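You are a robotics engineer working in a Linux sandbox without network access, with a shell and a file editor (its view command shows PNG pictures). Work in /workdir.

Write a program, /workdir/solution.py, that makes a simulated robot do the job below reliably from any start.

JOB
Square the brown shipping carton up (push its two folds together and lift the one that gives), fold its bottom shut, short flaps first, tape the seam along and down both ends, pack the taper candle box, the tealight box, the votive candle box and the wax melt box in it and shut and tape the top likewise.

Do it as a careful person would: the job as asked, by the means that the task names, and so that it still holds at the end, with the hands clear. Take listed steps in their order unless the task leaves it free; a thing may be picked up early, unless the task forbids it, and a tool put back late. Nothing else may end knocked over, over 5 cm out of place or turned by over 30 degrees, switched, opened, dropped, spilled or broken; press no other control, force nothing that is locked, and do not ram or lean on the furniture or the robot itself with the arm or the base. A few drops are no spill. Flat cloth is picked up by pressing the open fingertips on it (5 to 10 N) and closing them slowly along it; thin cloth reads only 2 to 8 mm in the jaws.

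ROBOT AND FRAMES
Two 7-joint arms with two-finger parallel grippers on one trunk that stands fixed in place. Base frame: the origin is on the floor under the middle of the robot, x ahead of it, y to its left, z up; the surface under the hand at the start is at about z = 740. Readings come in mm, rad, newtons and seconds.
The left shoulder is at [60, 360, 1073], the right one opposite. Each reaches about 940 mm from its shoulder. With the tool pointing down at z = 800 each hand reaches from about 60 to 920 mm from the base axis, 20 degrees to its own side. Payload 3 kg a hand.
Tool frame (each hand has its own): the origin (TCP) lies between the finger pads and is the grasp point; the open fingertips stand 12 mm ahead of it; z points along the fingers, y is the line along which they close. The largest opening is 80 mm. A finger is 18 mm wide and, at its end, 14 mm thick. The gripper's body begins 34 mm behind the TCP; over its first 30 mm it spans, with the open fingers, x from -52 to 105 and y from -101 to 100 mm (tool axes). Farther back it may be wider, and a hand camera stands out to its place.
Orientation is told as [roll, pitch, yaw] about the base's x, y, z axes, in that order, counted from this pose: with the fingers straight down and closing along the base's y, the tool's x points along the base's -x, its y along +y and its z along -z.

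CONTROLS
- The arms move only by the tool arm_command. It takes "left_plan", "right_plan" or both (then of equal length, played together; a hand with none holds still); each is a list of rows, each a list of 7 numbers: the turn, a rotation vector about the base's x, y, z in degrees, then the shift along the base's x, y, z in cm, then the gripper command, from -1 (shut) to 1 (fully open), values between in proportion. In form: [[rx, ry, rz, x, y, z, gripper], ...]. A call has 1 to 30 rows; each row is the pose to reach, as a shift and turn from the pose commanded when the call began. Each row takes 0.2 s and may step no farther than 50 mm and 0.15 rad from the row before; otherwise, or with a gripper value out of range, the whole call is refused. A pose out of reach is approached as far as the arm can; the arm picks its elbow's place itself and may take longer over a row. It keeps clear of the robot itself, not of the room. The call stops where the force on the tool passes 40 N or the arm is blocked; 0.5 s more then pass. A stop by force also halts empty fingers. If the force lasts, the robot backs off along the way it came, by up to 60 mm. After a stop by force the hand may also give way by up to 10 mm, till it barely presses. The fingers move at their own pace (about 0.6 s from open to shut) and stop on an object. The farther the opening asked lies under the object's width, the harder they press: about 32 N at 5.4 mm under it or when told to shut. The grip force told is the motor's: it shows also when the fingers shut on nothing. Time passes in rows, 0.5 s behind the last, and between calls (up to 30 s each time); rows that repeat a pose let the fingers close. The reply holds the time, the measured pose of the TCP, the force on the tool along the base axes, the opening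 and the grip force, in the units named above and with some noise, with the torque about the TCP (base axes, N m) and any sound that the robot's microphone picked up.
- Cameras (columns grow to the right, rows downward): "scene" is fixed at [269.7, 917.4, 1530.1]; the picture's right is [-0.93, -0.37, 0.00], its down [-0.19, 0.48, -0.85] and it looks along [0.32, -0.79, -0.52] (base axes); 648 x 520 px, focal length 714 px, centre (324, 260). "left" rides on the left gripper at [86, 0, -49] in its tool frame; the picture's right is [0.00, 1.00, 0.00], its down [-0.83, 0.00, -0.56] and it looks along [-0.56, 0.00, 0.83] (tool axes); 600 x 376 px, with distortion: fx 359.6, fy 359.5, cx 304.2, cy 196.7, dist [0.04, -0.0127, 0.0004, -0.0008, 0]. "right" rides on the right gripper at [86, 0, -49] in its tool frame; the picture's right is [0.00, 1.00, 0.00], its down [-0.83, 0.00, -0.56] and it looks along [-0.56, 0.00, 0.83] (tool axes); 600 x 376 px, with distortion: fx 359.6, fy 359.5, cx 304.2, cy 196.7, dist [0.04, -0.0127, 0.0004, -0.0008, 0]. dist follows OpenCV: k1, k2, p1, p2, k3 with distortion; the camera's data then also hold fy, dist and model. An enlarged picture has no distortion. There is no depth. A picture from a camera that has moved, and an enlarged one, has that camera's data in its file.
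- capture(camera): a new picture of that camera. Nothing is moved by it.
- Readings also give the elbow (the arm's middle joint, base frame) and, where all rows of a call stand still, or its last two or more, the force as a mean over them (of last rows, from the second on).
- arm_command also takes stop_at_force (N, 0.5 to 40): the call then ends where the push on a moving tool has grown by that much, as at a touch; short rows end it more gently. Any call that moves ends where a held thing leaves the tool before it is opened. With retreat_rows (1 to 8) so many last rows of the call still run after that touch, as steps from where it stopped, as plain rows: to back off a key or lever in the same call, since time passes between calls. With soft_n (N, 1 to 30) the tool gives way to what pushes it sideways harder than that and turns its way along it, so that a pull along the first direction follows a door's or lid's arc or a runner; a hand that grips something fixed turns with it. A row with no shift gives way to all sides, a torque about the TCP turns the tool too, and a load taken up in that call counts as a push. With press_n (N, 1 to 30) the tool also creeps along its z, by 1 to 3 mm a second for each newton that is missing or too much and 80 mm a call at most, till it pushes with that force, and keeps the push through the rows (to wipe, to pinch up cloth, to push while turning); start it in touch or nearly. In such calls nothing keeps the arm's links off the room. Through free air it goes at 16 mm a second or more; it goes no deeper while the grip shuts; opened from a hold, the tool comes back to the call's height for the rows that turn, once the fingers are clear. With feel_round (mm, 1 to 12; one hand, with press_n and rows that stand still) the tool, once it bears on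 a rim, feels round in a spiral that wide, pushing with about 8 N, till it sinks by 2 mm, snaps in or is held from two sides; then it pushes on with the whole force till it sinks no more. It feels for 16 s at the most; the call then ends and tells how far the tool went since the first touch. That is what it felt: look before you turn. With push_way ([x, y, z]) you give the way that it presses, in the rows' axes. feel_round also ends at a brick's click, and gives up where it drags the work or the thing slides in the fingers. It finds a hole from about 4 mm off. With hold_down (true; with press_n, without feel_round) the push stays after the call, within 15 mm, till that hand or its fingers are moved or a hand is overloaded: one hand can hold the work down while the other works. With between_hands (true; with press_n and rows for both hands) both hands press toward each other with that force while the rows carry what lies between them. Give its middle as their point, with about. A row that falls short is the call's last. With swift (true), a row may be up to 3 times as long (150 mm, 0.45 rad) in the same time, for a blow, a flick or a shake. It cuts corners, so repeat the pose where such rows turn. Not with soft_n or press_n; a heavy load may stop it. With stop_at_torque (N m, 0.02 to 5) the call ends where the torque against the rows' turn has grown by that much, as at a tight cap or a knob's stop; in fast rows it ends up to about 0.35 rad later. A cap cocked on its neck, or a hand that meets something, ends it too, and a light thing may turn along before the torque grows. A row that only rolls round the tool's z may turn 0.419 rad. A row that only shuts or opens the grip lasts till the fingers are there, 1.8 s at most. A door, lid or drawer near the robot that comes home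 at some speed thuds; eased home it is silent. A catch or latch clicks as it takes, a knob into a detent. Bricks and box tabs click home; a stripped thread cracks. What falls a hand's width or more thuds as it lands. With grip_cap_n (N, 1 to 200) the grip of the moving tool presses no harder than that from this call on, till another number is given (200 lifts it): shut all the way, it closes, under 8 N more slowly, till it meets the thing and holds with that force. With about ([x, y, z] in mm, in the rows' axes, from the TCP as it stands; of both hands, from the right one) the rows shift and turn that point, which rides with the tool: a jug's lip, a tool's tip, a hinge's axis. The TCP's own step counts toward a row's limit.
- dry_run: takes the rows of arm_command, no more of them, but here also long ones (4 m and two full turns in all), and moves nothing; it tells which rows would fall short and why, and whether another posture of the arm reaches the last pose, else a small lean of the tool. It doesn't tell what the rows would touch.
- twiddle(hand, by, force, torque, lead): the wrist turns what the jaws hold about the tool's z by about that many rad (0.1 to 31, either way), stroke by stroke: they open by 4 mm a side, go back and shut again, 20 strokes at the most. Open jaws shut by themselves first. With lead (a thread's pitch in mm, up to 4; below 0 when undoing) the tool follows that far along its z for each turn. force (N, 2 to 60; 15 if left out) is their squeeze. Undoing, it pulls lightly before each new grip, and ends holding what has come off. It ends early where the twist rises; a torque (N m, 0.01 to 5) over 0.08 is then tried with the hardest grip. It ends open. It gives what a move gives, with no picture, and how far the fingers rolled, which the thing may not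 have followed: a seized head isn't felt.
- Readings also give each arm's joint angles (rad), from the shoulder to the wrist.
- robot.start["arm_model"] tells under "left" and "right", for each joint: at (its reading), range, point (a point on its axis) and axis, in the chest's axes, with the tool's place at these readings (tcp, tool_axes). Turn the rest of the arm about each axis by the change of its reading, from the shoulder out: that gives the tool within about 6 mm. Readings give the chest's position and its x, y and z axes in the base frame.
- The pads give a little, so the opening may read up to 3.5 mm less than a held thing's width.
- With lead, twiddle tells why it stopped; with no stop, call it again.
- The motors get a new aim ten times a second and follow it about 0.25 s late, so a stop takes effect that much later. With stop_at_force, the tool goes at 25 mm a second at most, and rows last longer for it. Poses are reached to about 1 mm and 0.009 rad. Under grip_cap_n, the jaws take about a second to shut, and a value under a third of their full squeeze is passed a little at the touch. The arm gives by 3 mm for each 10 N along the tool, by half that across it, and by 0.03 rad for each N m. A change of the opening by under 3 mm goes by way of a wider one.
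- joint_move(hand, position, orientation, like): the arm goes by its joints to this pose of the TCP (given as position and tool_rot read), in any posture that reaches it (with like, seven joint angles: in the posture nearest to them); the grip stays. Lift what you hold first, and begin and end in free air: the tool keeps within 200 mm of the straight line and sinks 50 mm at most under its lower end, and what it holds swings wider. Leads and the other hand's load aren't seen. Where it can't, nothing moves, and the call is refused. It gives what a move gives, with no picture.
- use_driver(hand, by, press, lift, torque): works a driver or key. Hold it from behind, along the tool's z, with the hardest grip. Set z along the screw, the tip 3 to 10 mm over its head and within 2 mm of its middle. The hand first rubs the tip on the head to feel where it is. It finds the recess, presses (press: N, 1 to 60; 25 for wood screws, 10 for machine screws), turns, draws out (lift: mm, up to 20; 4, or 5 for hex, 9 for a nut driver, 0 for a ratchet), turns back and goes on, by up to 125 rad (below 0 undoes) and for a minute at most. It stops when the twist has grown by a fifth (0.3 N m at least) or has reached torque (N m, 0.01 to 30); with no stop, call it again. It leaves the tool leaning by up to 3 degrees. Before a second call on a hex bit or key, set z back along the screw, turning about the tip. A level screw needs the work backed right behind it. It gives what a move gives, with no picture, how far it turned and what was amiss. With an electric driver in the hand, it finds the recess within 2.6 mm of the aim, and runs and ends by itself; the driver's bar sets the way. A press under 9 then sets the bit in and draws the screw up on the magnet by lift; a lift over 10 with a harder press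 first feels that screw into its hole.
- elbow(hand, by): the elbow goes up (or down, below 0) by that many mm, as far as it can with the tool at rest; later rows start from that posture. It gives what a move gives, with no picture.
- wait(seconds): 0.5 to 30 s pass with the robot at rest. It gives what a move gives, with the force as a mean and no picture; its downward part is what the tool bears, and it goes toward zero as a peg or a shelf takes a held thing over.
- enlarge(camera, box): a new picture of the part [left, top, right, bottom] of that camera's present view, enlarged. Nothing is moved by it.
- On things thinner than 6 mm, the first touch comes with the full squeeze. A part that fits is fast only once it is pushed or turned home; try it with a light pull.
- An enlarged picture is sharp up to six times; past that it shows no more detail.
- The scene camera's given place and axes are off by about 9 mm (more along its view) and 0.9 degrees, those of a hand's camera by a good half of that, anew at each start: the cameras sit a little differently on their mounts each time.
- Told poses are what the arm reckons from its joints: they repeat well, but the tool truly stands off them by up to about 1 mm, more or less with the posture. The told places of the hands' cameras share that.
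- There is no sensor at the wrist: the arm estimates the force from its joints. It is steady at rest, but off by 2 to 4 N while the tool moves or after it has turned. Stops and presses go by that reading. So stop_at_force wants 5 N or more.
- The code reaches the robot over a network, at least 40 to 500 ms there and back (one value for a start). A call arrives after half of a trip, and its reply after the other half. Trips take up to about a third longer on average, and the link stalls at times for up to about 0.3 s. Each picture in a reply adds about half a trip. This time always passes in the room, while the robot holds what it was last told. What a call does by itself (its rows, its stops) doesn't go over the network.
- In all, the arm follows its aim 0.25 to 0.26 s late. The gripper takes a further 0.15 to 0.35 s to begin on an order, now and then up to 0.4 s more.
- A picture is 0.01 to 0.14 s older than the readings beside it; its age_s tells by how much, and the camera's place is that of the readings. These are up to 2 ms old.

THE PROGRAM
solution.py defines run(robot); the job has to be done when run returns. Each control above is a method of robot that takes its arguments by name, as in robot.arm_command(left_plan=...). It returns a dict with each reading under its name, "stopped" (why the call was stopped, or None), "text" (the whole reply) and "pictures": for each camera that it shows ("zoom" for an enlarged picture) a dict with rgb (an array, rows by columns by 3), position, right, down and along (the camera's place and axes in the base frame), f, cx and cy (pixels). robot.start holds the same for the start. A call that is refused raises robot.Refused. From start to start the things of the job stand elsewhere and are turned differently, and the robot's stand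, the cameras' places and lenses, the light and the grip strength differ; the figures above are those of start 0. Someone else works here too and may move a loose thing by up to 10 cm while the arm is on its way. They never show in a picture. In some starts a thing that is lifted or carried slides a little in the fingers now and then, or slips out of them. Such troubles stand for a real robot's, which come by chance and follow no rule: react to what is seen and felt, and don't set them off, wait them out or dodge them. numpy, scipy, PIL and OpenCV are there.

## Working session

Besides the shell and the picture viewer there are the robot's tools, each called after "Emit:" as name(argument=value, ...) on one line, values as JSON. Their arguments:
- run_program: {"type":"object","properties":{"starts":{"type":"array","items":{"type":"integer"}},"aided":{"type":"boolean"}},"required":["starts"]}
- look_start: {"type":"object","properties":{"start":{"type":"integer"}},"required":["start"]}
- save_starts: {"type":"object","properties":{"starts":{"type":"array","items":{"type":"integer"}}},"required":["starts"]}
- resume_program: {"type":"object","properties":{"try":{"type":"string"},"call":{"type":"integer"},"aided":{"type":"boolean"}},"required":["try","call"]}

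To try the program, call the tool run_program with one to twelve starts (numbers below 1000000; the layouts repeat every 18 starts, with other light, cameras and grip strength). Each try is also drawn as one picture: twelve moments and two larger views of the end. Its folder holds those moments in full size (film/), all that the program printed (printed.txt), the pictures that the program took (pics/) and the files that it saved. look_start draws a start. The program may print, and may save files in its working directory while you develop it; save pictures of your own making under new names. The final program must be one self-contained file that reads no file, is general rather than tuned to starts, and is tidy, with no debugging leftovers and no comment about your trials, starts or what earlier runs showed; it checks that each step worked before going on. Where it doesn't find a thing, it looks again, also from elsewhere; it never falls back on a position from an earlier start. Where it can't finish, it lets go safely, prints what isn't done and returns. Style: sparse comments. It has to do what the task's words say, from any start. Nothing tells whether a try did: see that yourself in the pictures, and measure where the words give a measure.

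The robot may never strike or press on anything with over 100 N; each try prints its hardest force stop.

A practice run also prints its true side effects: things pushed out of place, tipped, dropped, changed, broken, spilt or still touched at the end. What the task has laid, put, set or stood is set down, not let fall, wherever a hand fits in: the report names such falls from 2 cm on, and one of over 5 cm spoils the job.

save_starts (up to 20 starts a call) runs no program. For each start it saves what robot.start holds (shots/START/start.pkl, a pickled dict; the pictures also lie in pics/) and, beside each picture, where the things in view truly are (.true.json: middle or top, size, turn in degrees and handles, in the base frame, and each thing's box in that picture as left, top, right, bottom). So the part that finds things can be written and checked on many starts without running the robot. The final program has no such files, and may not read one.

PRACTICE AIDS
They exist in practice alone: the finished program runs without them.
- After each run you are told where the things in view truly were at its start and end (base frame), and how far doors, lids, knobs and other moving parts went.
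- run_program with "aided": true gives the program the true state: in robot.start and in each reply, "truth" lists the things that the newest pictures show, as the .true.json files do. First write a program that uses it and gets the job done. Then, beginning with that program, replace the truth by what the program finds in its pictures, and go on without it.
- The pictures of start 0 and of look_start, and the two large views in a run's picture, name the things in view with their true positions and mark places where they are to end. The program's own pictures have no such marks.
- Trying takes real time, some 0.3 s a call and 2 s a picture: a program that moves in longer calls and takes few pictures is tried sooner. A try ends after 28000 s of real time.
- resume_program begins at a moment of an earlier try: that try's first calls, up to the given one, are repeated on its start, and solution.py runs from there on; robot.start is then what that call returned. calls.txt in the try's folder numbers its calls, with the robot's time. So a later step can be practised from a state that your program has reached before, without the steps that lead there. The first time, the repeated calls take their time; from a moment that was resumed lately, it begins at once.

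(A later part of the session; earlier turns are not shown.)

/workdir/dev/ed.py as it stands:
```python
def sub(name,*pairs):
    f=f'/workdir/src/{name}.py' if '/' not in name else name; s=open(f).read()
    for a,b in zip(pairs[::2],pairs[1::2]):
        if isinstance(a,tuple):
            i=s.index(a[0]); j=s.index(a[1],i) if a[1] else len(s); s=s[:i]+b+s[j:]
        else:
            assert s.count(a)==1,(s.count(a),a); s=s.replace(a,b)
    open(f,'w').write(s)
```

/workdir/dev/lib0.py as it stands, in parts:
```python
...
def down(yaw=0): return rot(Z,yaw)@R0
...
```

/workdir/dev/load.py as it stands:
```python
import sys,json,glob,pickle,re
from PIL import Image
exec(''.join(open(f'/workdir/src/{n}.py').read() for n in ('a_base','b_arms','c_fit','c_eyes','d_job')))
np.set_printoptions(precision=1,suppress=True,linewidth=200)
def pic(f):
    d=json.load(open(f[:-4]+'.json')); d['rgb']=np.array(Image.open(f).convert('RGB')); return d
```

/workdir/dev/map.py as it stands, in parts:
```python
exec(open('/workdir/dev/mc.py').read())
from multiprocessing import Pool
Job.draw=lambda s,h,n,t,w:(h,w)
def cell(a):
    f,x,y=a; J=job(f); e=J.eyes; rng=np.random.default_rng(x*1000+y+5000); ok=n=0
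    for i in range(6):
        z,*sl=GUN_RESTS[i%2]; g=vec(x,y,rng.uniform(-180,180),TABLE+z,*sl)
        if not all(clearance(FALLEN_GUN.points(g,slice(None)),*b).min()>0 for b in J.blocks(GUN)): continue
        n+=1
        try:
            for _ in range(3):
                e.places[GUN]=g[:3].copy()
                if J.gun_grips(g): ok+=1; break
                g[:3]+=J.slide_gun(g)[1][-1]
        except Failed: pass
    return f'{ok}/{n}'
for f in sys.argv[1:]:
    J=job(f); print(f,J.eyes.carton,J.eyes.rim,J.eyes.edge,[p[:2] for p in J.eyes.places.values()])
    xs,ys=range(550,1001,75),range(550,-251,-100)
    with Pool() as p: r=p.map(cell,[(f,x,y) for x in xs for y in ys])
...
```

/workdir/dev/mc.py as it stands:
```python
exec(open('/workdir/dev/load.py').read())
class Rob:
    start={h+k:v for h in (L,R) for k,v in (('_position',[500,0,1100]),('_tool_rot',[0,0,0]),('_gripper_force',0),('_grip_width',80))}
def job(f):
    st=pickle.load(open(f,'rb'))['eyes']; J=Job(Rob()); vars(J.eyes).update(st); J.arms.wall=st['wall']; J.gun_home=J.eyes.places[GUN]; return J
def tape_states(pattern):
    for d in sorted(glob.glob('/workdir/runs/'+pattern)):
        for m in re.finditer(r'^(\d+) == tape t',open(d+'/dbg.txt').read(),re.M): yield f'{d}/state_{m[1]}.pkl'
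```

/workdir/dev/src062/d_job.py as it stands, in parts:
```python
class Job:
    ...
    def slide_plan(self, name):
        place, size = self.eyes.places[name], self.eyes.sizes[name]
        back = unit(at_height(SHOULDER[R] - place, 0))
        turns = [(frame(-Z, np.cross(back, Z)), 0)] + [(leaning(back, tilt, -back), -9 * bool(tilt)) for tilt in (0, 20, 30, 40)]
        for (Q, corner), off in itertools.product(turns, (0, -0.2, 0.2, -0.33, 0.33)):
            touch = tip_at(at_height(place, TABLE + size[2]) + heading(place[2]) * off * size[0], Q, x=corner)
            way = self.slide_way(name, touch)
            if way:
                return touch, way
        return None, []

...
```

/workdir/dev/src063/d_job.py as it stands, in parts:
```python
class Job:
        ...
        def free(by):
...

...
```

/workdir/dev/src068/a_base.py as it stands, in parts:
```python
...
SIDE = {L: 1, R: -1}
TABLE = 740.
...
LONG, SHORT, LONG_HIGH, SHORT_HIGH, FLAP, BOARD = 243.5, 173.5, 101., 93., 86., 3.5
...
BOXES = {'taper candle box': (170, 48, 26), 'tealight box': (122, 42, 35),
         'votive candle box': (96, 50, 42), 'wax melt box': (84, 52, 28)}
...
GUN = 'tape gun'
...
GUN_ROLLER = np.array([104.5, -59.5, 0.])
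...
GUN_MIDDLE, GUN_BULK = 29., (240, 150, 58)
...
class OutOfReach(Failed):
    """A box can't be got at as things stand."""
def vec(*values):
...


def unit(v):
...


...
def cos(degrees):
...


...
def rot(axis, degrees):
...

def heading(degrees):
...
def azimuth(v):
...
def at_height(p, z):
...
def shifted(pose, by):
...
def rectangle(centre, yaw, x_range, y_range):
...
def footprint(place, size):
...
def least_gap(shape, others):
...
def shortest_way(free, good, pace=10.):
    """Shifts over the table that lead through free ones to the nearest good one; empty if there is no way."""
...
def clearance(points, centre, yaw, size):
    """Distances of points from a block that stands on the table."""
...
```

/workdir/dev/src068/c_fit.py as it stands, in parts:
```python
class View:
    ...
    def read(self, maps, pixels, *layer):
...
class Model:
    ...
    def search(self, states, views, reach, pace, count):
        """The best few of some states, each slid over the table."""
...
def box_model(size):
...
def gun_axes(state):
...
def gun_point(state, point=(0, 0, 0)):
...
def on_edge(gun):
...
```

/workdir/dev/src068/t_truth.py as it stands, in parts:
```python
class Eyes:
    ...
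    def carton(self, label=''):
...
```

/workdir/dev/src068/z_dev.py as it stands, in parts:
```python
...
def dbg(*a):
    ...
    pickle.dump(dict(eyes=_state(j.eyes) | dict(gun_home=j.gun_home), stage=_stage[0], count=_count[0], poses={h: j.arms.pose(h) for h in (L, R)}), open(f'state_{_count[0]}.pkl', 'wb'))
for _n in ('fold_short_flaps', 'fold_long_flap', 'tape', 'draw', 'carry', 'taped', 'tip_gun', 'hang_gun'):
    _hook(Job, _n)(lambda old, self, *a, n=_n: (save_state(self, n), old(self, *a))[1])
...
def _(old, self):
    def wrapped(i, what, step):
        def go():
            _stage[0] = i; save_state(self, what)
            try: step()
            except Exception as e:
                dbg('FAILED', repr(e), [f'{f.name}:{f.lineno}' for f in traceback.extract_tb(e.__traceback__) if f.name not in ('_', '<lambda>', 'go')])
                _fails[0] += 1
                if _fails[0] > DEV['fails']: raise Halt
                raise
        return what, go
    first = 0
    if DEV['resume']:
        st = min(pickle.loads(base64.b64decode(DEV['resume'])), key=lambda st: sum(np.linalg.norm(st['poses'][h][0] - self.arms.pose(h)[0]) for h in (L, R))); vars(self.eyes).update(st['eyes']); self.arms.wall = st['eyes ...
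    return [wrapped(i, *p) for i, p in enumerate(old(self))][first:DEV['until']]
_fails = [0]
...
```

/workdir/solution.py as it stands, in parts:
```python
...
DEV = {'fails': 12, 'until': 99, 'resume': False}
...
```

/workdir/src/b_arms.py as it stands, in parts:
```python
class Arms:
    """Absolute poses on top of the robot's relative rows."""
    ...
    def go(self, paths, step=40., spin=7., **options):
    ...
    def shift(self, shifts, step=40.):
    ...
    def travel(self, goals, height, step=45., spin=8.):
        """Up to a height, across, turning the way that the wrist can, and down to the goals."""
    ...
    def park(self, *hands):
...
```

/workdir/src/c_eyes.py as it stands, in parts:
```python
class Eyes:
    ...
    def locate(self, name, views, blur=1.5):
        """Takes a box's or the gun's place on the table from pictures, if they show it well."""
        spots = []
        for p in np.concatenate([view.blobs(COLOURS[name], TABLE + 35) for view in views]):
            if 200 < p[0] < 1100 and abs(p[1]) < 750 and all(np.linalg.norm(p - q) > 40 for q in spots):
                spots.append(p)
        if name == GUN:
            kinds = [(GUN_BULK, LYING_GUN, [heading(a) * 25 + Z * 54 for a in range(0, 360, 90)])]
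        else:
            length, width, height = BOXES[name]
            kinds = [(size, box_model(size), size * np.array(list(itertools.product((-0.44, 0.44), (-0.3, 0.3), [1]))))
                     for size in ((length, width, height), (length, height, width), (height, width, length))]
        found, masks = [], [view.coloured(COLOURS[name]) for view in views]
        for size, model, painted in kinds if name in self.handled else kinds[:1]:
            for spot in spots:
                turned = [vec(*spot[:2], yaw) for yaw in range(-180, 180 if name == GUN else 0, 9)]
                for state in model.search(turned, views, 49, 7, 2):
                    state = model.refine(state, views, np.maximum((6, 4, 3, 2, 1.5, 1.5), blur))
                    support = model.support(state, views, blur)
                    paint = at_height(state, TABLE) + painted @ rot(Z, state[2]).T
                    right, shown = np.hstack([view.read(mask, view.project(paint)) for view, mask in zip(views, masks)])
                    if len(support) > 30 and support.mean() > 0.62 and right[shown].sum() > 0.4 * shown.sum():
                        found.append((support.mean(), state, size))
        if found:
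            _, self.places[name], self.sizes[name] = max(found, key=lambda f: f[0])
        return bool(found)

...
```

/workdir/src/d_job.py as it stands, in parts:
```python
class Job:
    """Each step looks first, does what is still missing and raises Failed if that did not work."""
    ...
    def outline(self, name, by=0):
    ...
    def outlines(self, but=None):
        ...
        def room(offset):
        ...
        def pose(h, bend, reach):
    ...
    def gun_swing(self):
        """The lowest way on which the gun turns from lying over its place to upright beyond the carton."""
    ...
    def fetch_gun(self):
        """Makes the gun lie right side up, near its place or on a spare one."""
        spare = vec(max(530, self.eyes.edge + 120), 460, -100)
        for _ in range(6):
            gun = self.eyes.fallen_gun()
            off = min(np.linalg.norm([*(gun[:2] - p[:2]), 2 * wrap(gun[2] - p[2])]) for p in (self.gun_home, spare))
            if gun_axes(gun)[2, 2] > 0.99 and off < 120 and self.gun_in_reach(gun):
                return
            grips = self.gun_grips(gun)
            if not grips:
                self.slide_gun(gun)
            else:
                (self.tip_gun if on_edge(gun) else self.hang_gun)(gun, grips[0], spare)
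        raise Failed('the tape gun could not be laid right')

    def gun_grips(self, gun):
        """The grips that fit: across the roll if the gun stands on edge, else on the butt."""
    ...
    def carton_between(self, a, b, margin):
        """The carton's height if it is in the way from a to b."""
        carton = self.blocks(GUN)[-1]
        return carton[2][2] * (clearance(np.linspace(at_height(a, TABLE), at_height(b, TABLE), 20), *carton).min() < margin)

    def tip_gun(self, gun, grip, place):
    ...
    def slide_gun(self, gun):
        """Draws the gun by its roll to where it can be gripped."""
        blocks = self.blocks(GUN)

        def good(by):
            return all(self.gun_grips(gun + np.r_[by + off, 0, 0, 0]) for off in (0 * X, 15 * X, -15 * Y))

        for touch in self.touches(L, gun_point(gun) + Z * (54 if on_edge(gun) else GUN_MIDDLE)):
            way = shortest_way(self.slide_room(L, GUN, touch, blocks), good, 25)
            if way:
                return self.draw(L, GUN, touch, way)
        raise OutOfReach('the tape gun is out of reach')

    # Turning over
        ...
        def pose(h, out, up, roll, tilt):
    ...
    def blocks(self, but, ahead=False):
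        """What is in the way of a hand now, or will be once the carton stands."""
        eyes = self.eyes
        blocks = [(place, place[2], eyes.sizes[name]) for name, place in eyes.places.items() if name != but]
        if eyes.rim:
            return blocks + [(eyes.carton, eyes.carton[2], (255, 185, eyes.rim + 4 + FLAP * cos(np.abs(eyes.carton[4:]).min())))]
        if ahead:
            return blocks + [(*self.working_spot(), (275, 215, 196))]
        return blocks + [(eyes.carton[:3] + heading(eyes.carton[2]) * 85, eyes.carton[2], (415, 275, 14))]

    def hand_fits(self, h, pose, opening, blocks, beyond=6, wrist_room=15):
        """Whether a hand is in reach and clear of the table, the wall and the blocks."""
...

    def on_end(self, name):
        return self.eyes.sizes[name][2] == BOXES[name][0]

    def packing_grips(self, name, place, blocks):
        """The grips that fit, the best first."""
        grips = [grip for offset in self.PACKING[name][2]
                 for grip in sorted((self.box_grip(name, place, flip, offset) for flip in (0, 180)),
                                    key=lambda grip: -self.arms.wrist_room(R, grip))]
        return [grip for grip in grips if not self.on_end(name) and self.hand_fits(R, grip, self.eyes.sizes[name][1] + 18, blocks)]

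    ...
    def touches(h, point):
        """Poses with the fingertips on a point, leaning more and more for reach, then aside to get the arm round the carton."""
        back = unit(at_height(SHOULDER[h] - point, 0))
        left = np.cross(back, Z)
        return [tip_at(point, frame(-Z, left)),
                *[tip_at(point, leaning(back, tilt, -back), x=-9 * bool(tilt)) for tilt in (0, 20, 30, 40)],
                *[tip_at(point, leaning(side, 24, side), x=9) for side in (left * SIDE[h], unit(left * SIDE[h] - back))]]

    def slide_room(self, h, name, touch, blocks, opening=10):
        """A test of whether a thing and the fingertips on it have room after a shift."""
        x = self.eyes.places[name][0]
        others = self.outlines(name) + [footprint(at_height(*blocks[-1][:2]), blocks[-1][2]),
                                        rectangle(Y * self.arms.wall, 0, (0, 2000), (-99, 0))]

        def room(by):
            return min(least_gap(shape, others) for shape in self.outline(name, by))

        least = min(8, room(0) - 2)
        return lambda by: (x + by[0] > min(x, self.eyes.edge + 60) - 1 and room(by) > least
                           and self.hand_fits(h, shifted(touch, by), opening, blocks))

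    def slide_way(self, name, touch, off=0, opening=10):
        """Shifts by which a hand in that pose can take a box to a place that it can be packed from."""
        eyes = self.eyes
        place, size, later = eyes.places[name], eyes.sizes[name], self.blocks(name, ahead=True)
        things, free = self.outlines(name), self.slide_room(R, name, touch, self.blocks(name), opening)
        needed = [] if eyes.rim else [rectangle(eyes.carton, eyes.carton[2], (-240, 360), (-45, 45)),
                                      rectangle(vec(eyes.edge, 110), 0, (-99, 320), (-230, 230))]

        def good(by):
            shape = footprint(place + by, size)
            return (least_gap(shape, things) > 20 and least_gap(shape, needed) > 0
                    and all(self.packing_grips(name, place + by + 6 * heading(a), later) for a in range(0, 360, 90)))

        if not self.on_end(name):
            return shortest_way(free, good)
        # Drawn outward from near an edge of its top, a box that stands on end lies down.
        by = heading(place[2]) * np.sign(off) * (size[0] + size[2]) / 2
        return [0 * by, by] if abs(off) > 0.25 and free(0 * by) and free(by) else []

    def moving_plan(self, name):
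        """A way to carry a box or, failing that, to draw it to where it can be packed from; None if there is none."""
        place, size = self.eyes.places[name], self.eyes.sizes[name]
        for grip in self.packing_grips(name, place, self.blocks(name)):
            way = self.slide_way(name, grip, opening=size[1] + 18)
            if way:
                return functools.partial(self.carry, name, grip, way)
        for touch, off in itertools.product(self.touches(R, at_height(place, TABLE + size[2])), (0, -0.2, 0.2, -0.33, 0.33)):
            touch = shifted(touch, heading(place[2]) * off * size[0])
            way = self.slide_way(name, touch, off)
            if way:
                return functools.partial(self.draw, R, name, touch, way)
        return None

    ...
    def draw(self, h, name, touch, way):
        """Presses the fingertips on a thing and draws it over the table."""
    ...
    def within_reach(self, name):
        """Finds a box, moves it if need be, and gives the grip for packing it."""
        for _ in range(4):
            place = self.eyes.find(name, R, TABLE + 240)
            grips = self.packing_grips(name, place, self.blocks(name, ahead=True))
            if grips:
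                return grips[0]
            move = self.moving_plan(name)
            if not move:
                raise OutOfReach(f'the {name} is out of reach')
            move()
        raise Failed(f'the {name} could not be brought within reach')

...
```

View /workdir/v/m.png

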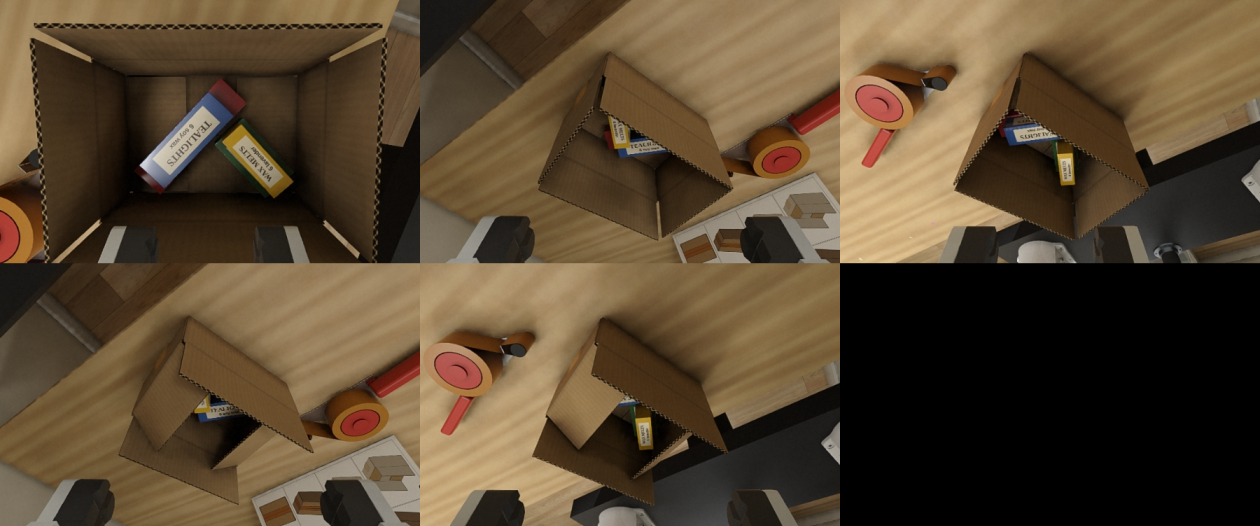

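```bash
cd /workdir && cat > /tmp/e1.py <<'EOF'
exec(open('/workdir/dev/ed.py').read())
sub('d_job',
'''    def on_end(self, name):
        return self.eyes.sizes[name][2] == BOXES[name][0]
''','''    def stands_tall(self, name):
        return self.eyes.sizes[name][0] != BOXES[name][0]
''',
'if not self.on_end(name) and self.hand_fits','if not self.stands_tall(name) and self.hand_fits',
'''leaning more and more for reach, then aside to get the arm round the carton."""''','''leaning more and more for reach, then aside, off the carton or the wall."""''',
'''unit(left * SIDE[h] - back))]]''','''unit(left * SIDE[h] - back), Y)]]''',
'def slide_way(self, name, touch, off=0, opening=10):','def slide_way(self, name, touch, opening=10):',
'''        if not self.on_end(name):
            return shortest_way(free, good)
        # Drawn outward from near an edge of its top, a box that stands on end lies down.
        by = heading(place[2]) * np.sign(off) * (size[0] + size[2]) / 2
        return [0 * by, by] if abs(off) > 0.25 and free(0 * by) and free(by) else []
''','''        return shortest_way(free, (lambda by: self.laying_plan(name, by, 25)) if self.stands_tall(name) else good)

    def laying_plan(self, name, by=0, margin=5):
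        """Drawn outward by an edge of its top, a box that stands on a narrow side lies down."""
        place, (thick, wide, high) = self.eyes.places[name] + by, self.eyes.sizes[name]
        blocks = self.blocks(name)
        for touch, yaw in itertools.product(self.touches(R, at_height(place, TABLE + high)), place[2] + vec(0, 180)):
            out, bed = heading(yaw), rectangle(place, yaw, (thick / 2, thick / 2 + high), (-wide / 2, wide / 2))
            tips = touch[0] - at_height(place, TABLE + high) + np.array(list(itertools.product((-9, 9), (-19, 19), [12]))) @ touch[1].T
            touch = shifted(touch, out * (thick / 2 - 9 - (tips[tips[:, 2] < 1] @ out).min()))
            lever = Z * high - out * 9
            way = [rot(np.cross(Z, out), a) @ lever - lever for a in np.linspace(0, 15 + azimuth((high, thick)), 12)]
            way.append(way[-1] + out * high / 2)
            if least_gap(bed, self.bounds(name)) > margin and all(self.hand_fits(R, shifted(touch, way[i]), 10, blocks) for i in (0, -1)):
                return functools.partial(self.draw, R, name, touch, way)
        return None
''',
'''        place, size = self.eyes.places[name], self.eyes.sizes[name]
        for grip in self.packing_grips(name, place, self.blocks(name)):
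            way = self.slide_way(name, grip, opening=size[1] + 18)''','''        place, size = self.eyes.places[name], self.eyes.sizes[name]
        for grip in self.packing_grips(name, place, self.blocks(name)):
            way = self.slide_way(name, grip, size[1] + 18)''',
'way = self.slide_way(name, touch, off)','way = self.slide_way(name, touch)',
'''            move = self.moving_plan(name)
''','''            move = (self.stands_tall(name) and self.laying_plan(name)) or self.moving_plan(name)
''',
'''    def slide_room(self, h, name, touch, blocks, opening=10):
        """A test of whether a thing and the fingertips on it have room after a shift."""
        x = self.eyes.places[name][0]
        others = self.outlines(name) + [footprint(at_height(*blocks[-1][:2]), blocks[-1][2]),
                                        rectangle(Y * self.arms.wall, 0, (0, 2000), (-99, 0))]
''','''    def bounds(self, name):
        """The outlines that a thing has to keep out of: other things, the carton, the wall and the table's edge."""
        centre, yaw, size = self.blocks(name)[-1]
        return self.outlines(name) + [footprint(at_height(centre, yaw), size), rectangle(Y * self.arms.wall, 0, (0, 2000), (-999, 0)),
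                                      rectangle(X * self.eyes.edge, 0, (-999, -8), (-999, 999))]

    def slide_room(self, h, name, touch, opening=10):
        """A test of whether a thing and the fingertips on it have room after a shift."""
        blocks, others = self.blocks(name), self.bounds(name)
''',
'''        return lambda by: (x + by[0] > min(x, self.eyes.edge + 60) - 1 and room(by) > least
                           and self.hand_fits(h, shifted(touch, by), opening, blocks))''',
'''        return lambda by: room(by) > least and self.hand_fits(h, shifted(touch, by), opening, blocks)''',
'self.slide_room(R, name, touch, self.blocks(name), opening)','self.slide_room(R, name, touch, opening)',
'''            if not grips:
                self.slide_gun(gun)
''','''            if not grips:
                (self.push_gun_over if on_edge(gun) else self.slide_gun)(gun)
''',
'''        """Draws the gun by its roll to where it can be gripped."""
        blocks = self.blocks(GUN)

        def good(by):
            return all(self.gun_grips(gun + np.r_[by + off, 0, 0, 0]) for off in (0 * X, 15 * X, -15 * Y))

        for touch in self.touches(L, gun_point(gun) + Z * (54 if on_edge(gun) else GUN_MIDDLE)):
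            way = shortest_way(self.slide_room(L, GUN, touch, blocks), good, 25)
            if way:
                return self.draw(L, GUN, touch, way)
        raise OutOfReach('the tape gun is out of reach')
''','''        """Draws the gun by its roll to where it can be gripped; from behind the carton, the right hand passes it on."""
        blocks, top = self.blocks(GUN), gun_point(gun) + Z * GUN_MIDDLE

        def good(h, by):
            if h == L:
                return all(self.gun_grips(gun + np.r_[by + off, 0, 0, 0]) for off in (0 * X, 15 * X, -15 * Y))
            return by[1] > 0 and any(self.hand_fits(L, touch, 10, blocks) for touch in self.touches(L, top + by + vec(5, -12, 0)))

        for h in (L, R):
            for touch in self.touches(h, top):
                way = shortest_way(self.slide_room(h, GUN, touch), functools.partial(good, h), 25)
                if way:
                    self.arms.park(R if h == L else L)
                    return self.draw(h, GUN, touch, way)
        raise OutOfReach('the tape gun is out of reach')

    def push_gun_over(self, gun):
        """Lays a gun that stands on edge on its side by a slow push against its top."""
        arms, blocks = self.arms, self.blocks(GUN)
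        top = max(gun_point(gun) + Z * 36, gun_point(gun, GUN_ROLLER) - Z * 8, key=lambda p: p[2])
        across = unit(at_height(gun_axes(gun)[:, 2], 0))
        for touch, fall in itertools.product(self.touches(L, top), (-across, across)):
            start, end = shifted(touch, -fall * 65), shifted(touch, fall * 50)
            if (all(self.hand_fits(L, pose, 10, blocks) for pose in (start, end))
                    and clearance(gun_point(gun) + fall * 90, *blocks[-1]) > 90):
                arms.opening[L] = 10
                arms.travel({L: shifted(start, Z * 50)}, 1060)
                arms.go({L: [start, end]}, 5, stop_at_force=12)
                return arms.shift({L: Z * 70}, 15)
        raise OutOfReach('the tape gun is out of reach')
''',
'''        for _ in range(4):
            try:
                step()''','''        for _ in range(6):
            try:
                step()''')
sub('c_eyes',
'''            kinds = [(size, box_model(size), size * np.array(list(itertools.product((-0.44, 0.44), (-0.3, 0.3), [1]))))
                     for size in ((length, width, height), (length, height, width), (height, width, length))]
''','''            ends = np.array(list(itertools.product((-0.44, 0.44), (-0.3, 0.3), [1])))
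            on_side = ((length, height, width), ends) if width < height + 10 else ((height, length, width), ends[:, [1, 0, 2]])
            kinds = [(size, box_model(size), size * spots)
                     for size, spots in (((length, width, height), ends), on_side, ((height, width, length), ends))]
''')
EOF
python3 /tmp/e1.py && ./mk final && sed -i 's/^Job.draw=.*/Job.draw=lambda s,h,n,t,w:(h,w); Arms.park=lambda *a:0/; s/for _ in range(3)/for _ in range(4)/' dev/map.py && nproc && time python3 dev/map.py runs/069_start144/state_161.pkl $(ls runs/070_start134/state_797.pkl)
```

```text
2
runs/069_start144/state_161.pkl [524.4  50.9  21.   89.7  44.2  86.3  34.8  87.3] 187.0 442 [array([ 552.6, -374.9]), array([ 853.1, -371.9]), array([ 798.2, -226. ]), array([ 712. , -389.3]), array([903.4, 141.8])]
      550  450  350  250  150   50  -50 -150 -250
 550  6/6  6/6  5/5  3/3  0/0  0/0  0/0  2/5  1/4
 625  6/6  6/6  6/6  4/4  0/0  0/0  0/0  0/3  0/2
 700  6/6  6/6  6/6  2/2  3/3  0/0  0/4  0/4  0/2
 775  6/6  6/6  6/6  6/6  5/5  0/5  0/6  0/0  0/0
 850  6/6  6/6  6/6  6/6  3/6  1/6  0/6  0/0  0/0
 925  6/6  6/6  6/6  6/6  0/6  0/6  0/6  0/3  0/2
1000  1/6  1/6  1/6  2/6  0/6  0/6  0/6  0/6  0/5
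runs/070_start134/state_797.pkl [492.5  38.8  22.3  90.5  42.1  86.9  41.4  87.3] 102.7 342 [array([789.3, 104.1])]
      550  450  350  250  150   50  -50 -150 -250
 550  6/6  6/6  5/5  4/4  0/0  0/0  0/0  5/5  6/6
 625  6/6  6/6  6/6  5/5  0/0  0/0  0/0  4/5  6/6
 700  6/6  6/6  6/6  5/5  3/3  2/2  4/4  3/6  6/6
 775  6/6  6/6  6/6  6/6  6/6  5/5  6/6  4/6  4/6
 850  6/6  6/6  6/6  6/6  6/6  6/6  6/6  6/6  3/6
 925  6/6  6/6  6/6  6/6  6/6  0/6  0/6  6/6  6/6
1000  1/6  1/6  1/6  2/6  1/6  1/6  0/6  0/6  0/6
real	0m44.607s
user	1m25.521s
sys	0m0.162s
```

```bash
cd /workdir && cat > /tmp/t.py <<'EOF'
exec(open('/workdir/dev/mc.py').read())
J=job('runs/069_start144/state_161.pkl'); B=J.blocks(GUN); c=B[-1]; print(c)
for label,bl in (('one',[c]),('roof',[(c[0],c[1],(250,180,195)),(c[0],c[1],(245,125,222)),(c[0],c[1],(245,70,255))])):
  for x in (750,800,850,900,950):
    r={h:[y for y in range(-300,400,10) if any(J.hand_fits(h,t,10,bl) for t in J.touches(h,vec(x,y,TABLE+58)))] for h in (L,R)}
    print(label,x,'L from',min(r[L],default=None),'R to',max(r[R],default=None))
EOF
python3 /tmp/t.py
```

```text
(array([524.4,  50.9,  21. ,  89.7,  44.2,  86.3,  34.8,  87.3]), np.float64(21.042839331125208), (255, 185, np.float64(261.59806264549786)))
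one 750 L from 110 R to 30
one 800 L from 100 R to 10
one 850 L from 190 R to 30
one 900 L from 180 R to -50
one 950 L from 270 R to -270
roof 750 L from 60 R to 40
roof 800 L from 50 R to 30
roof 850 L from 120 R to 30
roof 900 L from 140 R to -50
roof 950 L from 270 R to -270
```

```bash
cd /workdir && cat > /tmp/t.py <<'EOF'
exec(open('/workdir/dev/mc.py').read())
for f in list(tape_states('067_*'))[::3]:
    J=job(f); print([round(p[2]) for p,_ in J.gun_swing()[::4]])
EOF
python3 /tmp/t.py; cat > /tmp/e1.py <<'EOF'
exec(open('/workdir/dev/ed.py').read())
sub('d_job',
'''            return blocks + [(eyes.carton, eyes.carton[2], (255, 185, eyes.rim + 4 + FLAP * cos(np.abs(eyes.carton[4:]).min())))]
''','''            up, inward, _ = FLAP / 3 * heading(np.abs(eyes.carton[4:]).min())
            return blocks + [(eyes.carton, eyes.carton[2], (255, 185 - 2 * inward * i, eyes.rim + 4 + up * (i + 1))) for i in (2, 1, 0)]
''',
'''        carton = self.blocks(GUN)[-1]
        return carton[2][2] * (clearance(np.linspace(at_height(a, TABLE), at_height(b, TABLE), 20), *carton).min() < margin)
''','''        way = np.linspace(at_height(a, TABLE), at_height(b, TABLE), 20)
        return (self.eyes.rim + 75) * (clearance(way, *self.blocks(GUN)[-1]).min() < margin)
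''',
'self.touches(L, top + by + vec(5, -12, 0)))','self.touches(L, top + by + Y * 25))',
'''        for h in (L, R):
            for touch in self.touches(h, top):
''','''        for h, aside in ((L, 0), (L, 40), (R, 0), (R, -40)):
            for touch in self.touches(h, top + Y * aside):
''')
EOF
python3 /tmp/e1.py; echo; python3 /tmp/t.py;  time python3 dev/map.py runs/069_start144/state_161.pkl
```

```text
[814, 814, 852, 1071, 1119, 1152, 1180, 1194, 1194]
[814, 814, 965, 1006, 1036, 1067, 1098, 1114, 1114]
[814, 1049, 1072, 1096, 1124, 1157, 1190, 1205, 1205]
[814, 939, 980, 1006, 1036, 1072, 1103, 1114, 1114]
[814, 814, 852, 1071, 1119, 1152, 1180, 1195, 1195]
[814, 814, 930, 1001, 1036, 1067, 1098, 1109, 1109]
[814, 814, 965, 1006, 1036, 1072, 1098, 1114, 1114]
[814, 814, 1057, 1096, 1129, 1162, 1190, 1204, 1204]
[814, 814, 840, 996, 1036, 1067, 1098, 1109, 1109]

[814, 814, 852, 1071, 1119, 1152, 1180, 1194, 1194]
[814, 814, 965, 1006, 1036, 1067, 1098, 1114, 1114]
[814, 1049, 1072, 1096, 1124, 1157, 1190, 1205, 1205]
[814, 939, 980, 1006, 1036, 1072, 1103, 1114, 1114]
[814, 814, 852, 1071, 1119, 1152, 1180, 1195, 1195]
[814, 814, 930, 1001, 1036, 1067, 1098, 1109, 1109]
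[814, 814, 965, 1006, 1036, 1072, 1098, 1114, 1114]
[814, 814, 1057, 1096, 1129, 1162, 1190, 1204, 1204]
[814, 814, 840, 996, 1036, 1067, 1098, 1109, 1109]
runs/069_start144/state_161.pkl [524.4  50.9  21.   89.7  44.2  86.3  34.8  87.3] 187.0 442 [array([ 552.6, -374.9]), array([ 853.1, -371.9]), array([ 798.2, -226. ]), array([ 712. , -389.3]), array([903.4, 141.8])]
      550  450  350  250  150   50  -50 -150 -250
 550  6/6  6/6  5/5  3/3  0/0  0/0  0/0  2/5  2/4
 625  6/6  6/6  6/6  4/4  0/0  0/0  0/0  1/3  1/2
 700  6/6  6/6  6/6  2/2  3/3  0/0  0/4  0/4  0/2
 775  6/6  6/6  6/6  6/6  5/5  3/5  0/6  0/0  0/0
 850  6/6  6/6  6/6  6/6  6/6  1/6  1/6  0/0  0/0
 925  6/6  6/6  6/6  6/6  6/6  0/6  0/6  0/3  0/2
1000  1/6  1/6  1/6  2/6  0/6  0/6  0/6  0/6  0/5
real	0m44.676s
user	1m26.534s
sys	0m0.076s
```

```bash
cd /workdir && cat > /tmp/t.py <<'EOF'
exec(open('/workdir/dev/mc.py').read())
J=job('runs/069_start144/state_194.pkl'); B=J.blocks(GUN)
g=vec(867.7,-114.8,187.8,769.,-3.2,178.2); J.eyes.places[GUN]=g[:3]; top=gun_point(g)+Z*29
for i,t in enumerate(J.touches(R,top-Y*40)):
    fr=J.slide_room(R,GUN,t); print('touch',i)
    for dx in (-100,-75,-50,-25,0):
        print(dx,''.join(('F' if fr(vec(dx,dy,0)) else 'h' if J.hand_fits(R,shifted(t,vec(dx,dy,0)),10,B) else '.')+('+' if any(J.hand_fits(L,u,10,B) for u in J.touches(L,top+vec(dx,dy+25,0))) else ' ') for dy in range(0,275,25)),end=' | ')
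    print()
EOF
python3 /tmp/t.py
```

```text
touch 0
-100 F F F h h h h .+.+.+.+ | -75 F F F F F . . .+.+.+.+ | -50 F F . . . . . .+.+.+.+ | -25 . . . . . . . . . . .+ | 0 . . . . . . . . . . .+ | 
touch 1
-100 F F F h h h h .+.+.+.+ | -75 F F F F F . . .+.+.+.+ | -50 F F . . . . . .+.+.+.+ | -25 . . . . . . . . . . .+ | 0 . . . . . . . . . . .+ | 
touch 2
-100 F F F h h h . .+.+.+.+ | -75 F F F F F F F .+.+.+.+ | -50 F F F F F F F .+.+.+.+ | -25 F F F F F F . . . . .+ | 0 F F F . . . . . . . .+ | 
touch 3
-100 F F F h h h . .+.+.+.+ | -75 F F F F F F F .+.+.+.+ | -50 F F F F F F F .+.+.+.+ | -25 F F F F F F F . . . .+ | 0 F F F F F F . . . . .+ | 
touch 4
-100 F F F h . . . .+.+.+.+ | -75 F F F F F F . .+.+.+.+ | -50 F F F F F F F .+.+.+.+ | -25 F F F F F F F . . . .+ | 0 F F F F F F F F . . .+ | 
touch 5
-100 F F F h h h h .+.+.+.+ | -75 F F F F F F . .+.+.+.+ | -50 F F . . . . . .+.+.+.+ | -25 . . . . . . . . . . .+ | 0 . . . . . . . . . . .+ | 
touch 6
-100 F . . . . . . .+.+.+.+ | -75 . . . . . . . .+.+.+.+ | -50 . . . . . . . .+.+.+.+ | -25 . . . . . . . . . . .+ | 0 . . . . . . . . . . .+ | 
touch 7
-100 . . . . . . . .+.+.+.+ | -75 . . . . . . . .+.+.+.+ | -50 . . . . . . . .+.+.+.+ | -25 . . . . . . . . . . .+ | 0 . . . . . . . . . . .+ | 
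```

```bash
cd /workdir && cat > /tmp/e1.py <<'EOF'
exec(open('/workdir/dev/ed.py').read())
sub('d_job','top + by + Y * 25','top + by + Y * 38','((L, 0), (L, 40), (R, 0), (R, -40))','((L, 0), (L, 48), (R, 0), (R, -45))','functools.partial(good, h), 25)','functools.partial(good, h), 20)')
EOF
python3 /tmp/e1.py; cat > /tmp/t.py <<'EOF'
exec(open('/workdir/dev/mc.py').read())
import time
Job.draw=lambda s,h,n,t,w:(h,w); Arms.park=lambda *a:0; Job.carry=lambda s,n,g,w:(R,w)
J=job('runs/069_start144/state_194.pkl')
g=vec(867.7,-114.8,187.8,769.,-3.2,178.2)
for _ in range(3):
    J.eyes.places[GUN]=g[:3].copy()
    if J.gun_grips(g): print('ok'); break
    t=time.time(); h,w=J.slide_gun(g); g[:3]+=w[-1]; print(h,w[-1],time.time()-t)
J=job('runs/070_start128/state_544.pkl'); n='wax melt box'; print(J.eyes.places[n],J.moving_plan(n)())
# boxes: moved / upset
rng=np.random.default_rng(0); res={}
for d in sorted(glob.glob('runs/06[67]_*'))[:18]:
    for m in re.finditer(r'^(\d+) == packing the (.*) t ',open(d+'/dbg.txt').read(),re.M):
      for kind in ('moved','moved','side','end'):
        J=job(f'{d}/state_{m[1]}.pkl'); n=m[2]; e=J.eyes; l,w,h=BOXES[n]
        if kind=='side' and w<h+10 or kind=='end' and l>130: continue
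        e.sizes[n]={'moved':(l,w,h),'side':(h,l,w),'end':(h,w,l)}[kind]; p0=e.places[n].copy()
        for _ in range(50):
            e.places[n]=p0+heading(rng.uniform(0,360))*rng.uniform(40,100)+Z*rng.uniform(-90,90)*(kind!='moved')
            if least_gap(J.outline(n)[0],J.bounds(n))>0: break
        p=e.places[n].copy(); ok=False
        for _ in range(4):
            if J.packing_grips(n,e.places[n],J.blocks(n,True)): ok=True; break
            lay=J.stands_tall(n) and J.laying_plan(n); mv=lay or J.moving_plan(n)
            if not mv: break
            by=mv()[1][-1]
            if lay: s=e.sizes[n]; e.places[n]=e.places[n]+unit(at_height(by,0))*(s[0]+s[2])/2+Z*90*(kind=='side'); e.sizes[n]=(l,w,h)
            else: e.places[n]=e.places[n]+by
        res.setdefault(kind,[]).append(ok)
        if not ok: print(d[5:],m[1],n[:5],kind,p.round(),e.places[n].round(),J.arms.wall,e.edge)
print({k:(sum(v),len(v)) for k,v in res.items()})
EOF
time python3 /tmp/t.py
```

```text
right [-40. 160.   0.] 0.8557014465332031
left [-180.  220.    0.] 0.31874656677246094
ok
[ 726.1 -536.6  -42.4] ('right', [array([0., 0., 0.]), array([ 0., 10.,  0.]), array([ 0., 20.,  0.]), array([ 0., 30.,  0.]), array([ 0., 40.,  0.])])
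{'moved': (154, 154), 'side': (37, 37), 'end': (59, 59)}
real	0m6.069s
user	0m6.071s
sys	0m0.082s
```

```bash
cd /workdir && python3 - <<'EOF'
s=open('mk').read()
s=s.replace("import pickle,glob","import pickle,glob,re").replace("return dict(eyes=","return dict(t=int(re.search(rf'^{call} == .* t (\\d+)',open(f'runs/{run}_start{start}/dbg.txt').read(),re.M)[1]),eyes=")
open('mk','w').write(s)
s=open('src/z_dev.py').read()
s=s.replace("key=lambda st: sum(np.linalg.norm(st['poses'][h][0] - self.arms.pose(h)[0]) for h in (L, R)))","key=lambda st: abs(st['t'] - self.arms.last['clock']))").replace("[first:DEV['until']]","[first:DEV['until'] if DEV['until'] > 0 else first + 1 + (first in (4, 11))]").replace("'hang_gun'):","'hang_gun', 'push_gun_over'):")
open('src/z_dev.py','w').write(s)
EOF
for s in 127 139 144; do grep -E "== folding" runs/070_start$s/dbg.txt | tr '\n' ';'; echo; done; sed -n '694p' runs/070_start132/calls.txt | cut -c1-100; head -3 runs/070_start132/calls.txt | cut -c1-100
```

```text
128 == folding and taping the bottom t 282;212 == folding and taping the bottom t 484;333 == folding and taping the bottom t 776;373 == folding and taping the bottom t 874;
142 == folding and taping the bottom t 282;217 == folding and taping the bottom t 442;413 == folding and taping the bottom t 828;590 == folding and taping the bottom t 1200;
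113 == folding and taping the bottom t 240;188 == folding and taping the bottom t 414;510 == folding and taping the top t 1131;591 == folding and taping the top t 1317;629 == folding and taping the top t 1398;798 == folding and taping the top t 1743;
694 1236.0 s arm_command
1 1.0 s arm_command
2 3.6 s arm_command
3 4.6 s wait
```

```bash
cd /workdir && ./mk fails=1 until=0 resume=070/132/694,070/128/522,069/144/186,070/127/212,070/139/217,070/144/629
```

```text
(no output)
```

Emit:
resume_program(try="069_start144", call=186, aided=true)

```text
start 144: the program ran to its end; ended at 1223 s after 388 calls; force stops 1, the hardest at 40 N; side effects: none; picture: runs/071_start144/film.png
truly, at the start (base frame, mm): brown shipping carton middle [544.0, 7.0, 742.0], turned -84.0 degrees; taper candle box middle [551.0, -375.0, 753.0], turned -147.0 degrees; brown shipping carton inside top [499.0, 2.0, 828.0], turned -84.0 degrees; tealight box middle [852.0, -373.0, 757.0], turned -140.0 degrees; votive candle box middle [796.0, -227.0, 761.0], turned 64.0 degrees; wax melt box middle [710.0, -389.0, 754.0], turned -67.0 degrees; brown shipping carton left top flap middle [630.0, 51.0, 749.0], turned to 0.0 degrees (shut 90.0, open 0.0); brown shipping carton front top flap middle [637.0, 16.0, 742.0], turned to 0.0 degrees (shut 90.0, open 0.0); brown shipping carton left wall middle [540.0, 42.0, 749.0], turned to 2.0 degrees (shut 90.0, open 0.0); brown shipping carton right bottom flap middle [474.0, -206.0, 745.0], turned to -0.0 degrees (shut 90.0, open 0.0); brown shipping carton back bottom flap middle [467.0, -171.0, 752.0], turned to 0.0 degrees (shut 90.0, open 0.0); brown shipping carton right wall middle [564.0, -197.0, 745.0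], turned to 2.0 degrees (shut 90.0, open 0.0); red tape gun middle [887.0, 175.0, 769.0], turned -79.0 degrees; brown shipping carton back wall middle [560.0, -162.0, 752.0], turned to 178.0 degrees (shut 90.0, open 0.0); brown shipping carton left bottom flap middle [451.0, 33.0, 749.0], turned to 0.0 degrees (shut 90.0, open 0.0); brown shipping carton front bottom flap middle [450.0, -2.0, 742.0], turned to 0.0 degrees (shut 90.0, open 0.0)
truly, at the end (base frame, mm): brown shipping carton middle [505.0, 159.0, 876.0], turned -155.0 degrees; taper candle box middle [551.0, -375.0, 753.0], turned -147.0 degrees; brown shipping carton inside top [542.0, 81.0, 921.0], turned -155.0 degrees; tealight box middle [852.0, -373.0, 757.0], turned -140.0 degrees; votive candle box middle [796.0, -227.0, 761.0], turned 63.0 degrees; wax melt box middle [710.0, -389.0, 754.0], turned -67.0 degrees; brown shipping carton left bottom flap middle [613.0, 114.0, 923.0], turned to 90.0 degrees (shut 90.0, open 0.0); brown shipping carton left wall middle [652.0, 132.0, 876.0], turned to 89.5 degrees (shut 90.0, open 0.0); brown shipping carton front bottom flap middle [524.0, 120.0, 927.0], turned to 90.2 degrees (shut 90.0, open 0.0); brown shipping carton back bottom flap middle [560.0, 41.0, 927.0], turned to 90.3 degrees (shut 90.0, open 0.0); brown shipping carton left top flap middle [652.0, 132.0, 787.0], turned to 0.2 degrees (shut 90.0, open 0.0); brown shipping carton back wall middle [578.0, 2.0, 876.0], turned to 90.5 degrees (shut 90.0, open 0.0); brown shipping carton right bottom flap middle [471.0, 47.0, 923.0], turned to 90.0 degrees (shut 90.0, open 0.0); brown shipping carton front top flap middle [505.0, 159.0, 783.0], turned to 0.3 degrees (shut 90.0, open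 0.0); brown shipping carton back top flap middle [578.0, 2.0, 783.0], turned to 1.1 degrees (shut 90.0, open 0.0); red tape gun middle [886.0, 175.0, 769.0], turned -79.0 degrees
truly, parts that move: brown shipping carton left top flap turns from 90 (shut) to 0 (open) degrees: 0 at the start, 0 to 0.2 on the way, 0.2 at the end; brown shipping carton front top flap turns from 90 (shut) to 0 (open) degrees: 0 at the start, -0.6 to 1.8 on the way, 0.3 at the end; brown shipping carton left wall turns from 90 (shut) to 0 (open) degrees: 2 at the start, 2 to 135 on the way, 89.5 at the end; brown shipping carton right bottom flap turns from 90 (shut) to 0 (open) degrees: -0 at the start, -0 to 121.4 on the way, 90 at the end; brown shipping carton back bottom flap turns from 90 (shut) to 0 (open) degrees: 0 at the start, -2.9 to 90.3 on the way, 90.3 at the end; brown shipping carton right wall turns from 90 (shut) to 0 (open) degrees: 2 at the start, 2 to 135 on the way, 89.5 at the end; brown shipping carton back wall turns from 90 (shut) to 0 (open) degrees: 178 at the start, 45 to 178 on the way, 90.5 at the end; brown shipping carton left bottom flap turns from 90 (shut) to 0 (open) degrees: 0 at the start, 0 to 120.4 on the way, 90 at the end
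Folding and taping the bottom: stopped in row 6 (right hand): the force on the tool passed its limit at 40 N (the readings are from after the stop); the commanded pose is now the measured one.
```

Emit:
resume_program(try="070_start127", call=212, aided=true)

```text
start 127: the program ran to its end; ended at 1005 s after 226 calls; force stops 0; side effects: none; picture: runs/072_start127/film.png
truly, at the start (base frame, mm): brown shipping carton middle [396.0, 19.0, 742.0], turned -81.0 degrees; taper candle box middle [392.0, -411.0, 753.0], turned -147.0 degrees; brown shipping carton inside top [352.0, 12.0, 828.0], turned -81.0 degrees; tealight box middle [688.0, -181.0, 757.0], turned -116.0 degrees; votive candle box middle [737.0, -352.0, 761.0], turned 109.0 degrees; wax melt box middle [526.0, -518.0, 754.0], turned 88.0 degrees; brown shipping carton left top flap middle [480.0, 67.0, 749.0], turned to 0.0 degrees (shut 90.0, open 0.0); brown shipping carton front top flap middle [489.0, 33.0, 742.0], turned to 0.0 degrees (shut 90.0, open 0.0); brown shipping carton back top flap middle [515.0, -135.0, 752.0], turned to 0.0 degrees (shut 90.0, open 0.0); red tape gun middle [684.0, 223.0, 769.0], turned -84.0 degrees; brown shipping carton right wall middle [427.0, -184.0, 745.0], turned to 2.0 degrees (shut 90.0, open 0.0); brown shipping carton right bottom flap middle [338.0, -197.0, 745.0], turned to -0.0 degrees (shut 90.0, open 0.0); brown shipping carton left wall middle [391.0, 54.0, 749.0], turned to 2.0 degrees (shut 90.0, open 0.0); brown shipping carton right top flap middle [516.0, -170.0, 745.0], turned to -0.0 degrees (shut 90.0, open 0.0); brown shipping carton back wall middle [422.0, -149.0, 752.0], turned to 178.0 degrees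 (shut 90.0, open 0.0); brown shipping carton back bottom flap middle [329.0, -163.0, 752.0], turned to 0.0 degrees (shut 90.0, open 0.0)
truly, at the end (base frame, mm): brown shipping carton middle [440.0, 78.0, 876.0], turned -165.0 degrees; taper candle box middle [392.0, -411.0, 753.0], turned -147.0 degrees; brown shipping carton inside top [462.0, -6.0, 921.0], turned -165.0 degrees; tealight box middle [688.0, -181.0, 757.0], turned -116.0 degrees; votive candle box middle [737.0, -352.0, 761.0], turned 109.0 degrees; wax melt box middle [526.0, -518.0, 754.0], turned 88.0 degrees; brown shipping carton left bottom flap middle [537.0, 14.0, 923.0], turned to 90.0 degrees (shut 90.0, open 0.0); brown shipping carton left wall middle [579.0, 25.0, 876.0], turned to 89.2 degrees (shut 90.0, open 0.0); brown shipping carton front bottom flap middle [451.0, 36.0, 927.0], turned to 90.2 degrees (shut 90.0, open 0.0); brown shipping carton back bottom flap middle [471.0, -49.0, 927.0], turned to 90.3 degrees (shut 90.0, open 0.0); brown shipping carton left top flap middle [578.0, 25.0, 787.0], turned to 1.2 degrees (shut 90.0, open 0.0); brown shipping carton back wall middle [482.0, -90.0, 876.0], turned to 90.8 degrees (shut 90.0, open 0.0); brown shipping carton right bottom flap middle [385.0, -27.0, 923.0], turned to 90.0 degrees (shut 90.0, open 0.0); red tape gun middle [685.0, 223.0, 769.0], turned -84.0 degrees; brown shipping carton front top flap middle [440.0, 77.0, 783.0], turned to 1.0 degrees (shut 90.0, open 0.0); brown shipping carton back top flap middle [482.0, -89.0, 783.0], turned to 1.3 degrees (shut 90.0, open 0.0)
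truly, parts that move: brown shipping carton left top flap turns from 90 (shut) to 0 (open) degrees: 0 at the start, 0 to 1.5 on the way, 1.2 at the end; brown shipping carton front top flap turns from 90 (shut) to 0 (open) degrees: 0 at the start, -0.3 to 1.1 on the way, 1 at the end; brown shipping carton back top flap turns from 90 (shut) to 0 (open) degrees: 0 at the start, 0 to 2.3 on the way, 1.3 at the end; brown shipping carton right wall turns from 90 (shut) to 0 (open) degrees: 2 at the start, 2 to 131.3 on the way, 89.2 at the end; brown shipping carton right bottom flap turns from 90 (shut) to 0 (open) degrees: -0 at the start, -0 to 120.7 on the way, 90 at the end; brown shipping carton left wall turns from 90 (shut) to 0 (open) degrees: 2 at the start, 2 to 131.3 on the way, 89.2 at the end; brown shipping carton right top flap turns from 90 (shut) to 0 (open) degrees: -0 at the start, -0 to -0 on the way, 0 at the end; brown shipping carton back wall turns from 90 (shut) to 0 (open) degrees: 178 at the start, 48.7 to 178 on the way, 90.8 at the end
```

Emit:
resume_program(try="070_start132", call=694, aided=true)

```text
start 132: the program ran to its end; ended at 1353 s after 86 calls; force stops 0; side effects: none; picture: runs/073_start132/film.png
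truly, at the start (base frame, mm): brown shipping carton middle [506.0, 102.0, 742.0], turned -87.0 degrees; taper candle box middle [548.0, -289.0, 753.0], turned -166.0 degrees; brown shipping carton inside top [462.0, 99.0, 829.0], turned -87.0 degrees; tealight box middle [738.0, -104.0, 757.0], turned 129.0 degrees; votive candle box middle [769.0, -256.0, 761.0], turned -101.0 degrees; wax melt box middle [524.0, -452.0, 754.0], turned -92.0 degrees; brown shipping carton left wall middle [504.0, 137.0, 749.0], turned to 2.0 degrees (shut 90.0, open 0.0); brown shipping carton left top flap middle [594.0, 143.0, 749.0], turned to 0.0 degrees (shut 90.0, open 0.0); brown shipping carton left bottom flap middle [414.0, 132.0, 749.0], turned to 0.0 degrees (shut 90.0, open 0.0); brown shipping carton right top flap middle [608.0, -97.0, 745.0], turned to -0.0 degrees (shut 90.0, open 0.0); brown shipping carton front top flap middle [600.0, 108.0, 742.0], turned to -0.0 degrees (shut 90.0, open 0.0); brown shipping carton right wall middle [519.0, -103.0, 745.0], turned to 2.0 degrees (shut 90.0, open 0.0); brown shipping carton front bottom flap middle [412.0, 96.0, 742.0], turned to -0.0 degrees (shut 90.0, open 0.0); brown shipping carton back top flap middle [610.0, -62.0, 752.0], turned to 0.0 degrees (shut 90.0, open 0.0); brown shipping carton back wall middle [516.0, -67.0, 752.0], turned to 178.0 degrees (shut 90.0, open 0.0); red tape gun middle [683.0, 258.0, 769.0], turned -76.0 degrees
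truly, at the end (base frame, mm): brown shipping carton middle [449.0, 99.0, 792.0], turned 18.0 degrees; taper candle box middle [504.0, 25.0, 760.0], turned -115.0 degrees; tealight box middle [505.0, 27.0, 791.0], turned 64.0 degrees; votive candle box middle [416.0, 24.0, 768.0], turned -29.0 degrees; wax melt box middle [420.0, 21.0, 803.0], turned -28.0 degrees; brown shipping carton front top flap middle [449.0, 99.0, 886.0], turned to 0.4 degrees (shut 90.0, open 0.0); brown shipping carton back top flap middle [504.0, -67.0, 886.0], turned to -1.5 degrees (shut 90.0, open 0.0); brown shipping carton left top flap middle [360.0, -21.0, 882.0], turned to 0.0 degrees (shut 90.0, open 0.0); brown shipping carton right top flap middle [592.0, 54.0, 882.0], turned to 0.0 degrees (shut 90.0, open 0.0); brown shipping carton back wall middle [504.0, -66.0, 792.0], turned to 90.6 degrees (shut 90.0, open 0.0); brown shipping carton left wall middle [360.0, -21.0, 792.0], turned to 89.4 degrees (shut 90.0, open 0.0); brown shipping carton right wall middle [592.0, 54.0, 792.0], turned to 89.4 degrees (shut 90.0, open 0.0); brown shipping carton front bottom flap middle [462.0, 58.0, 742.0], turned to 90.0 degrees (shut 90.0, open 0.0); brown shipping carton back bottom flap middle [490.0, -25.0, 742.0], turned to 90.0 degrees (shut 90.0, open 0.0); brown shipping carton left bottom flap middle [401.0, -7.0, 745.0], turned to 89.7 degrees (shut 90.0, open 0.0); brown shipping carton right bottom flap middle [551.0, 40.0, 745.0], turned to 89.7 degrees (shut 90.0, open 0.0)
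truly, parts that move: brown shipping carton left wall turns from 90 (shut) to 0 (open) degrees: 2 at the start, 2 to 135 on the way, 89.4 at the end; brown shipping carton left top flap turns from 90 (shut) to 0 (open) degrees: 0 at the start, 0 to 0 on the way, 0 at the end; brown shipping carton left bottom flap turns from 90 (shut) to 0 (open) degrees: 0 at the start, 0 to 120.5 on the way, 89.7 at the end; brown shipping carton right top flap turns from 90 (shut) to 0 (open) degrees: -0 at the start, -0 to -0 on the way, 0 at the end; brown shipping carton front top flap turns from 90 (shut) to 0 (open) degrees: -0 at the start, -0.5 to 1 on the way, 0.4 at the end; brown shipping carton right wall turns from 90 (shut) to 0 (open) degrees: 2 at the start, 2 to 135 on the way, 89.4 at the end; brown shipping carton front bottom flap turns from 90 (shut) to 0 (open) degrees: -0 at the start, -1.5 to 90.3 on the way, 90 at the end; brown shipping carton back top flap turns from 90 (shut) to 0 (open) degrees: 0 at the start, -2.5 to 2.2 on the way, -1.5 at the end
```

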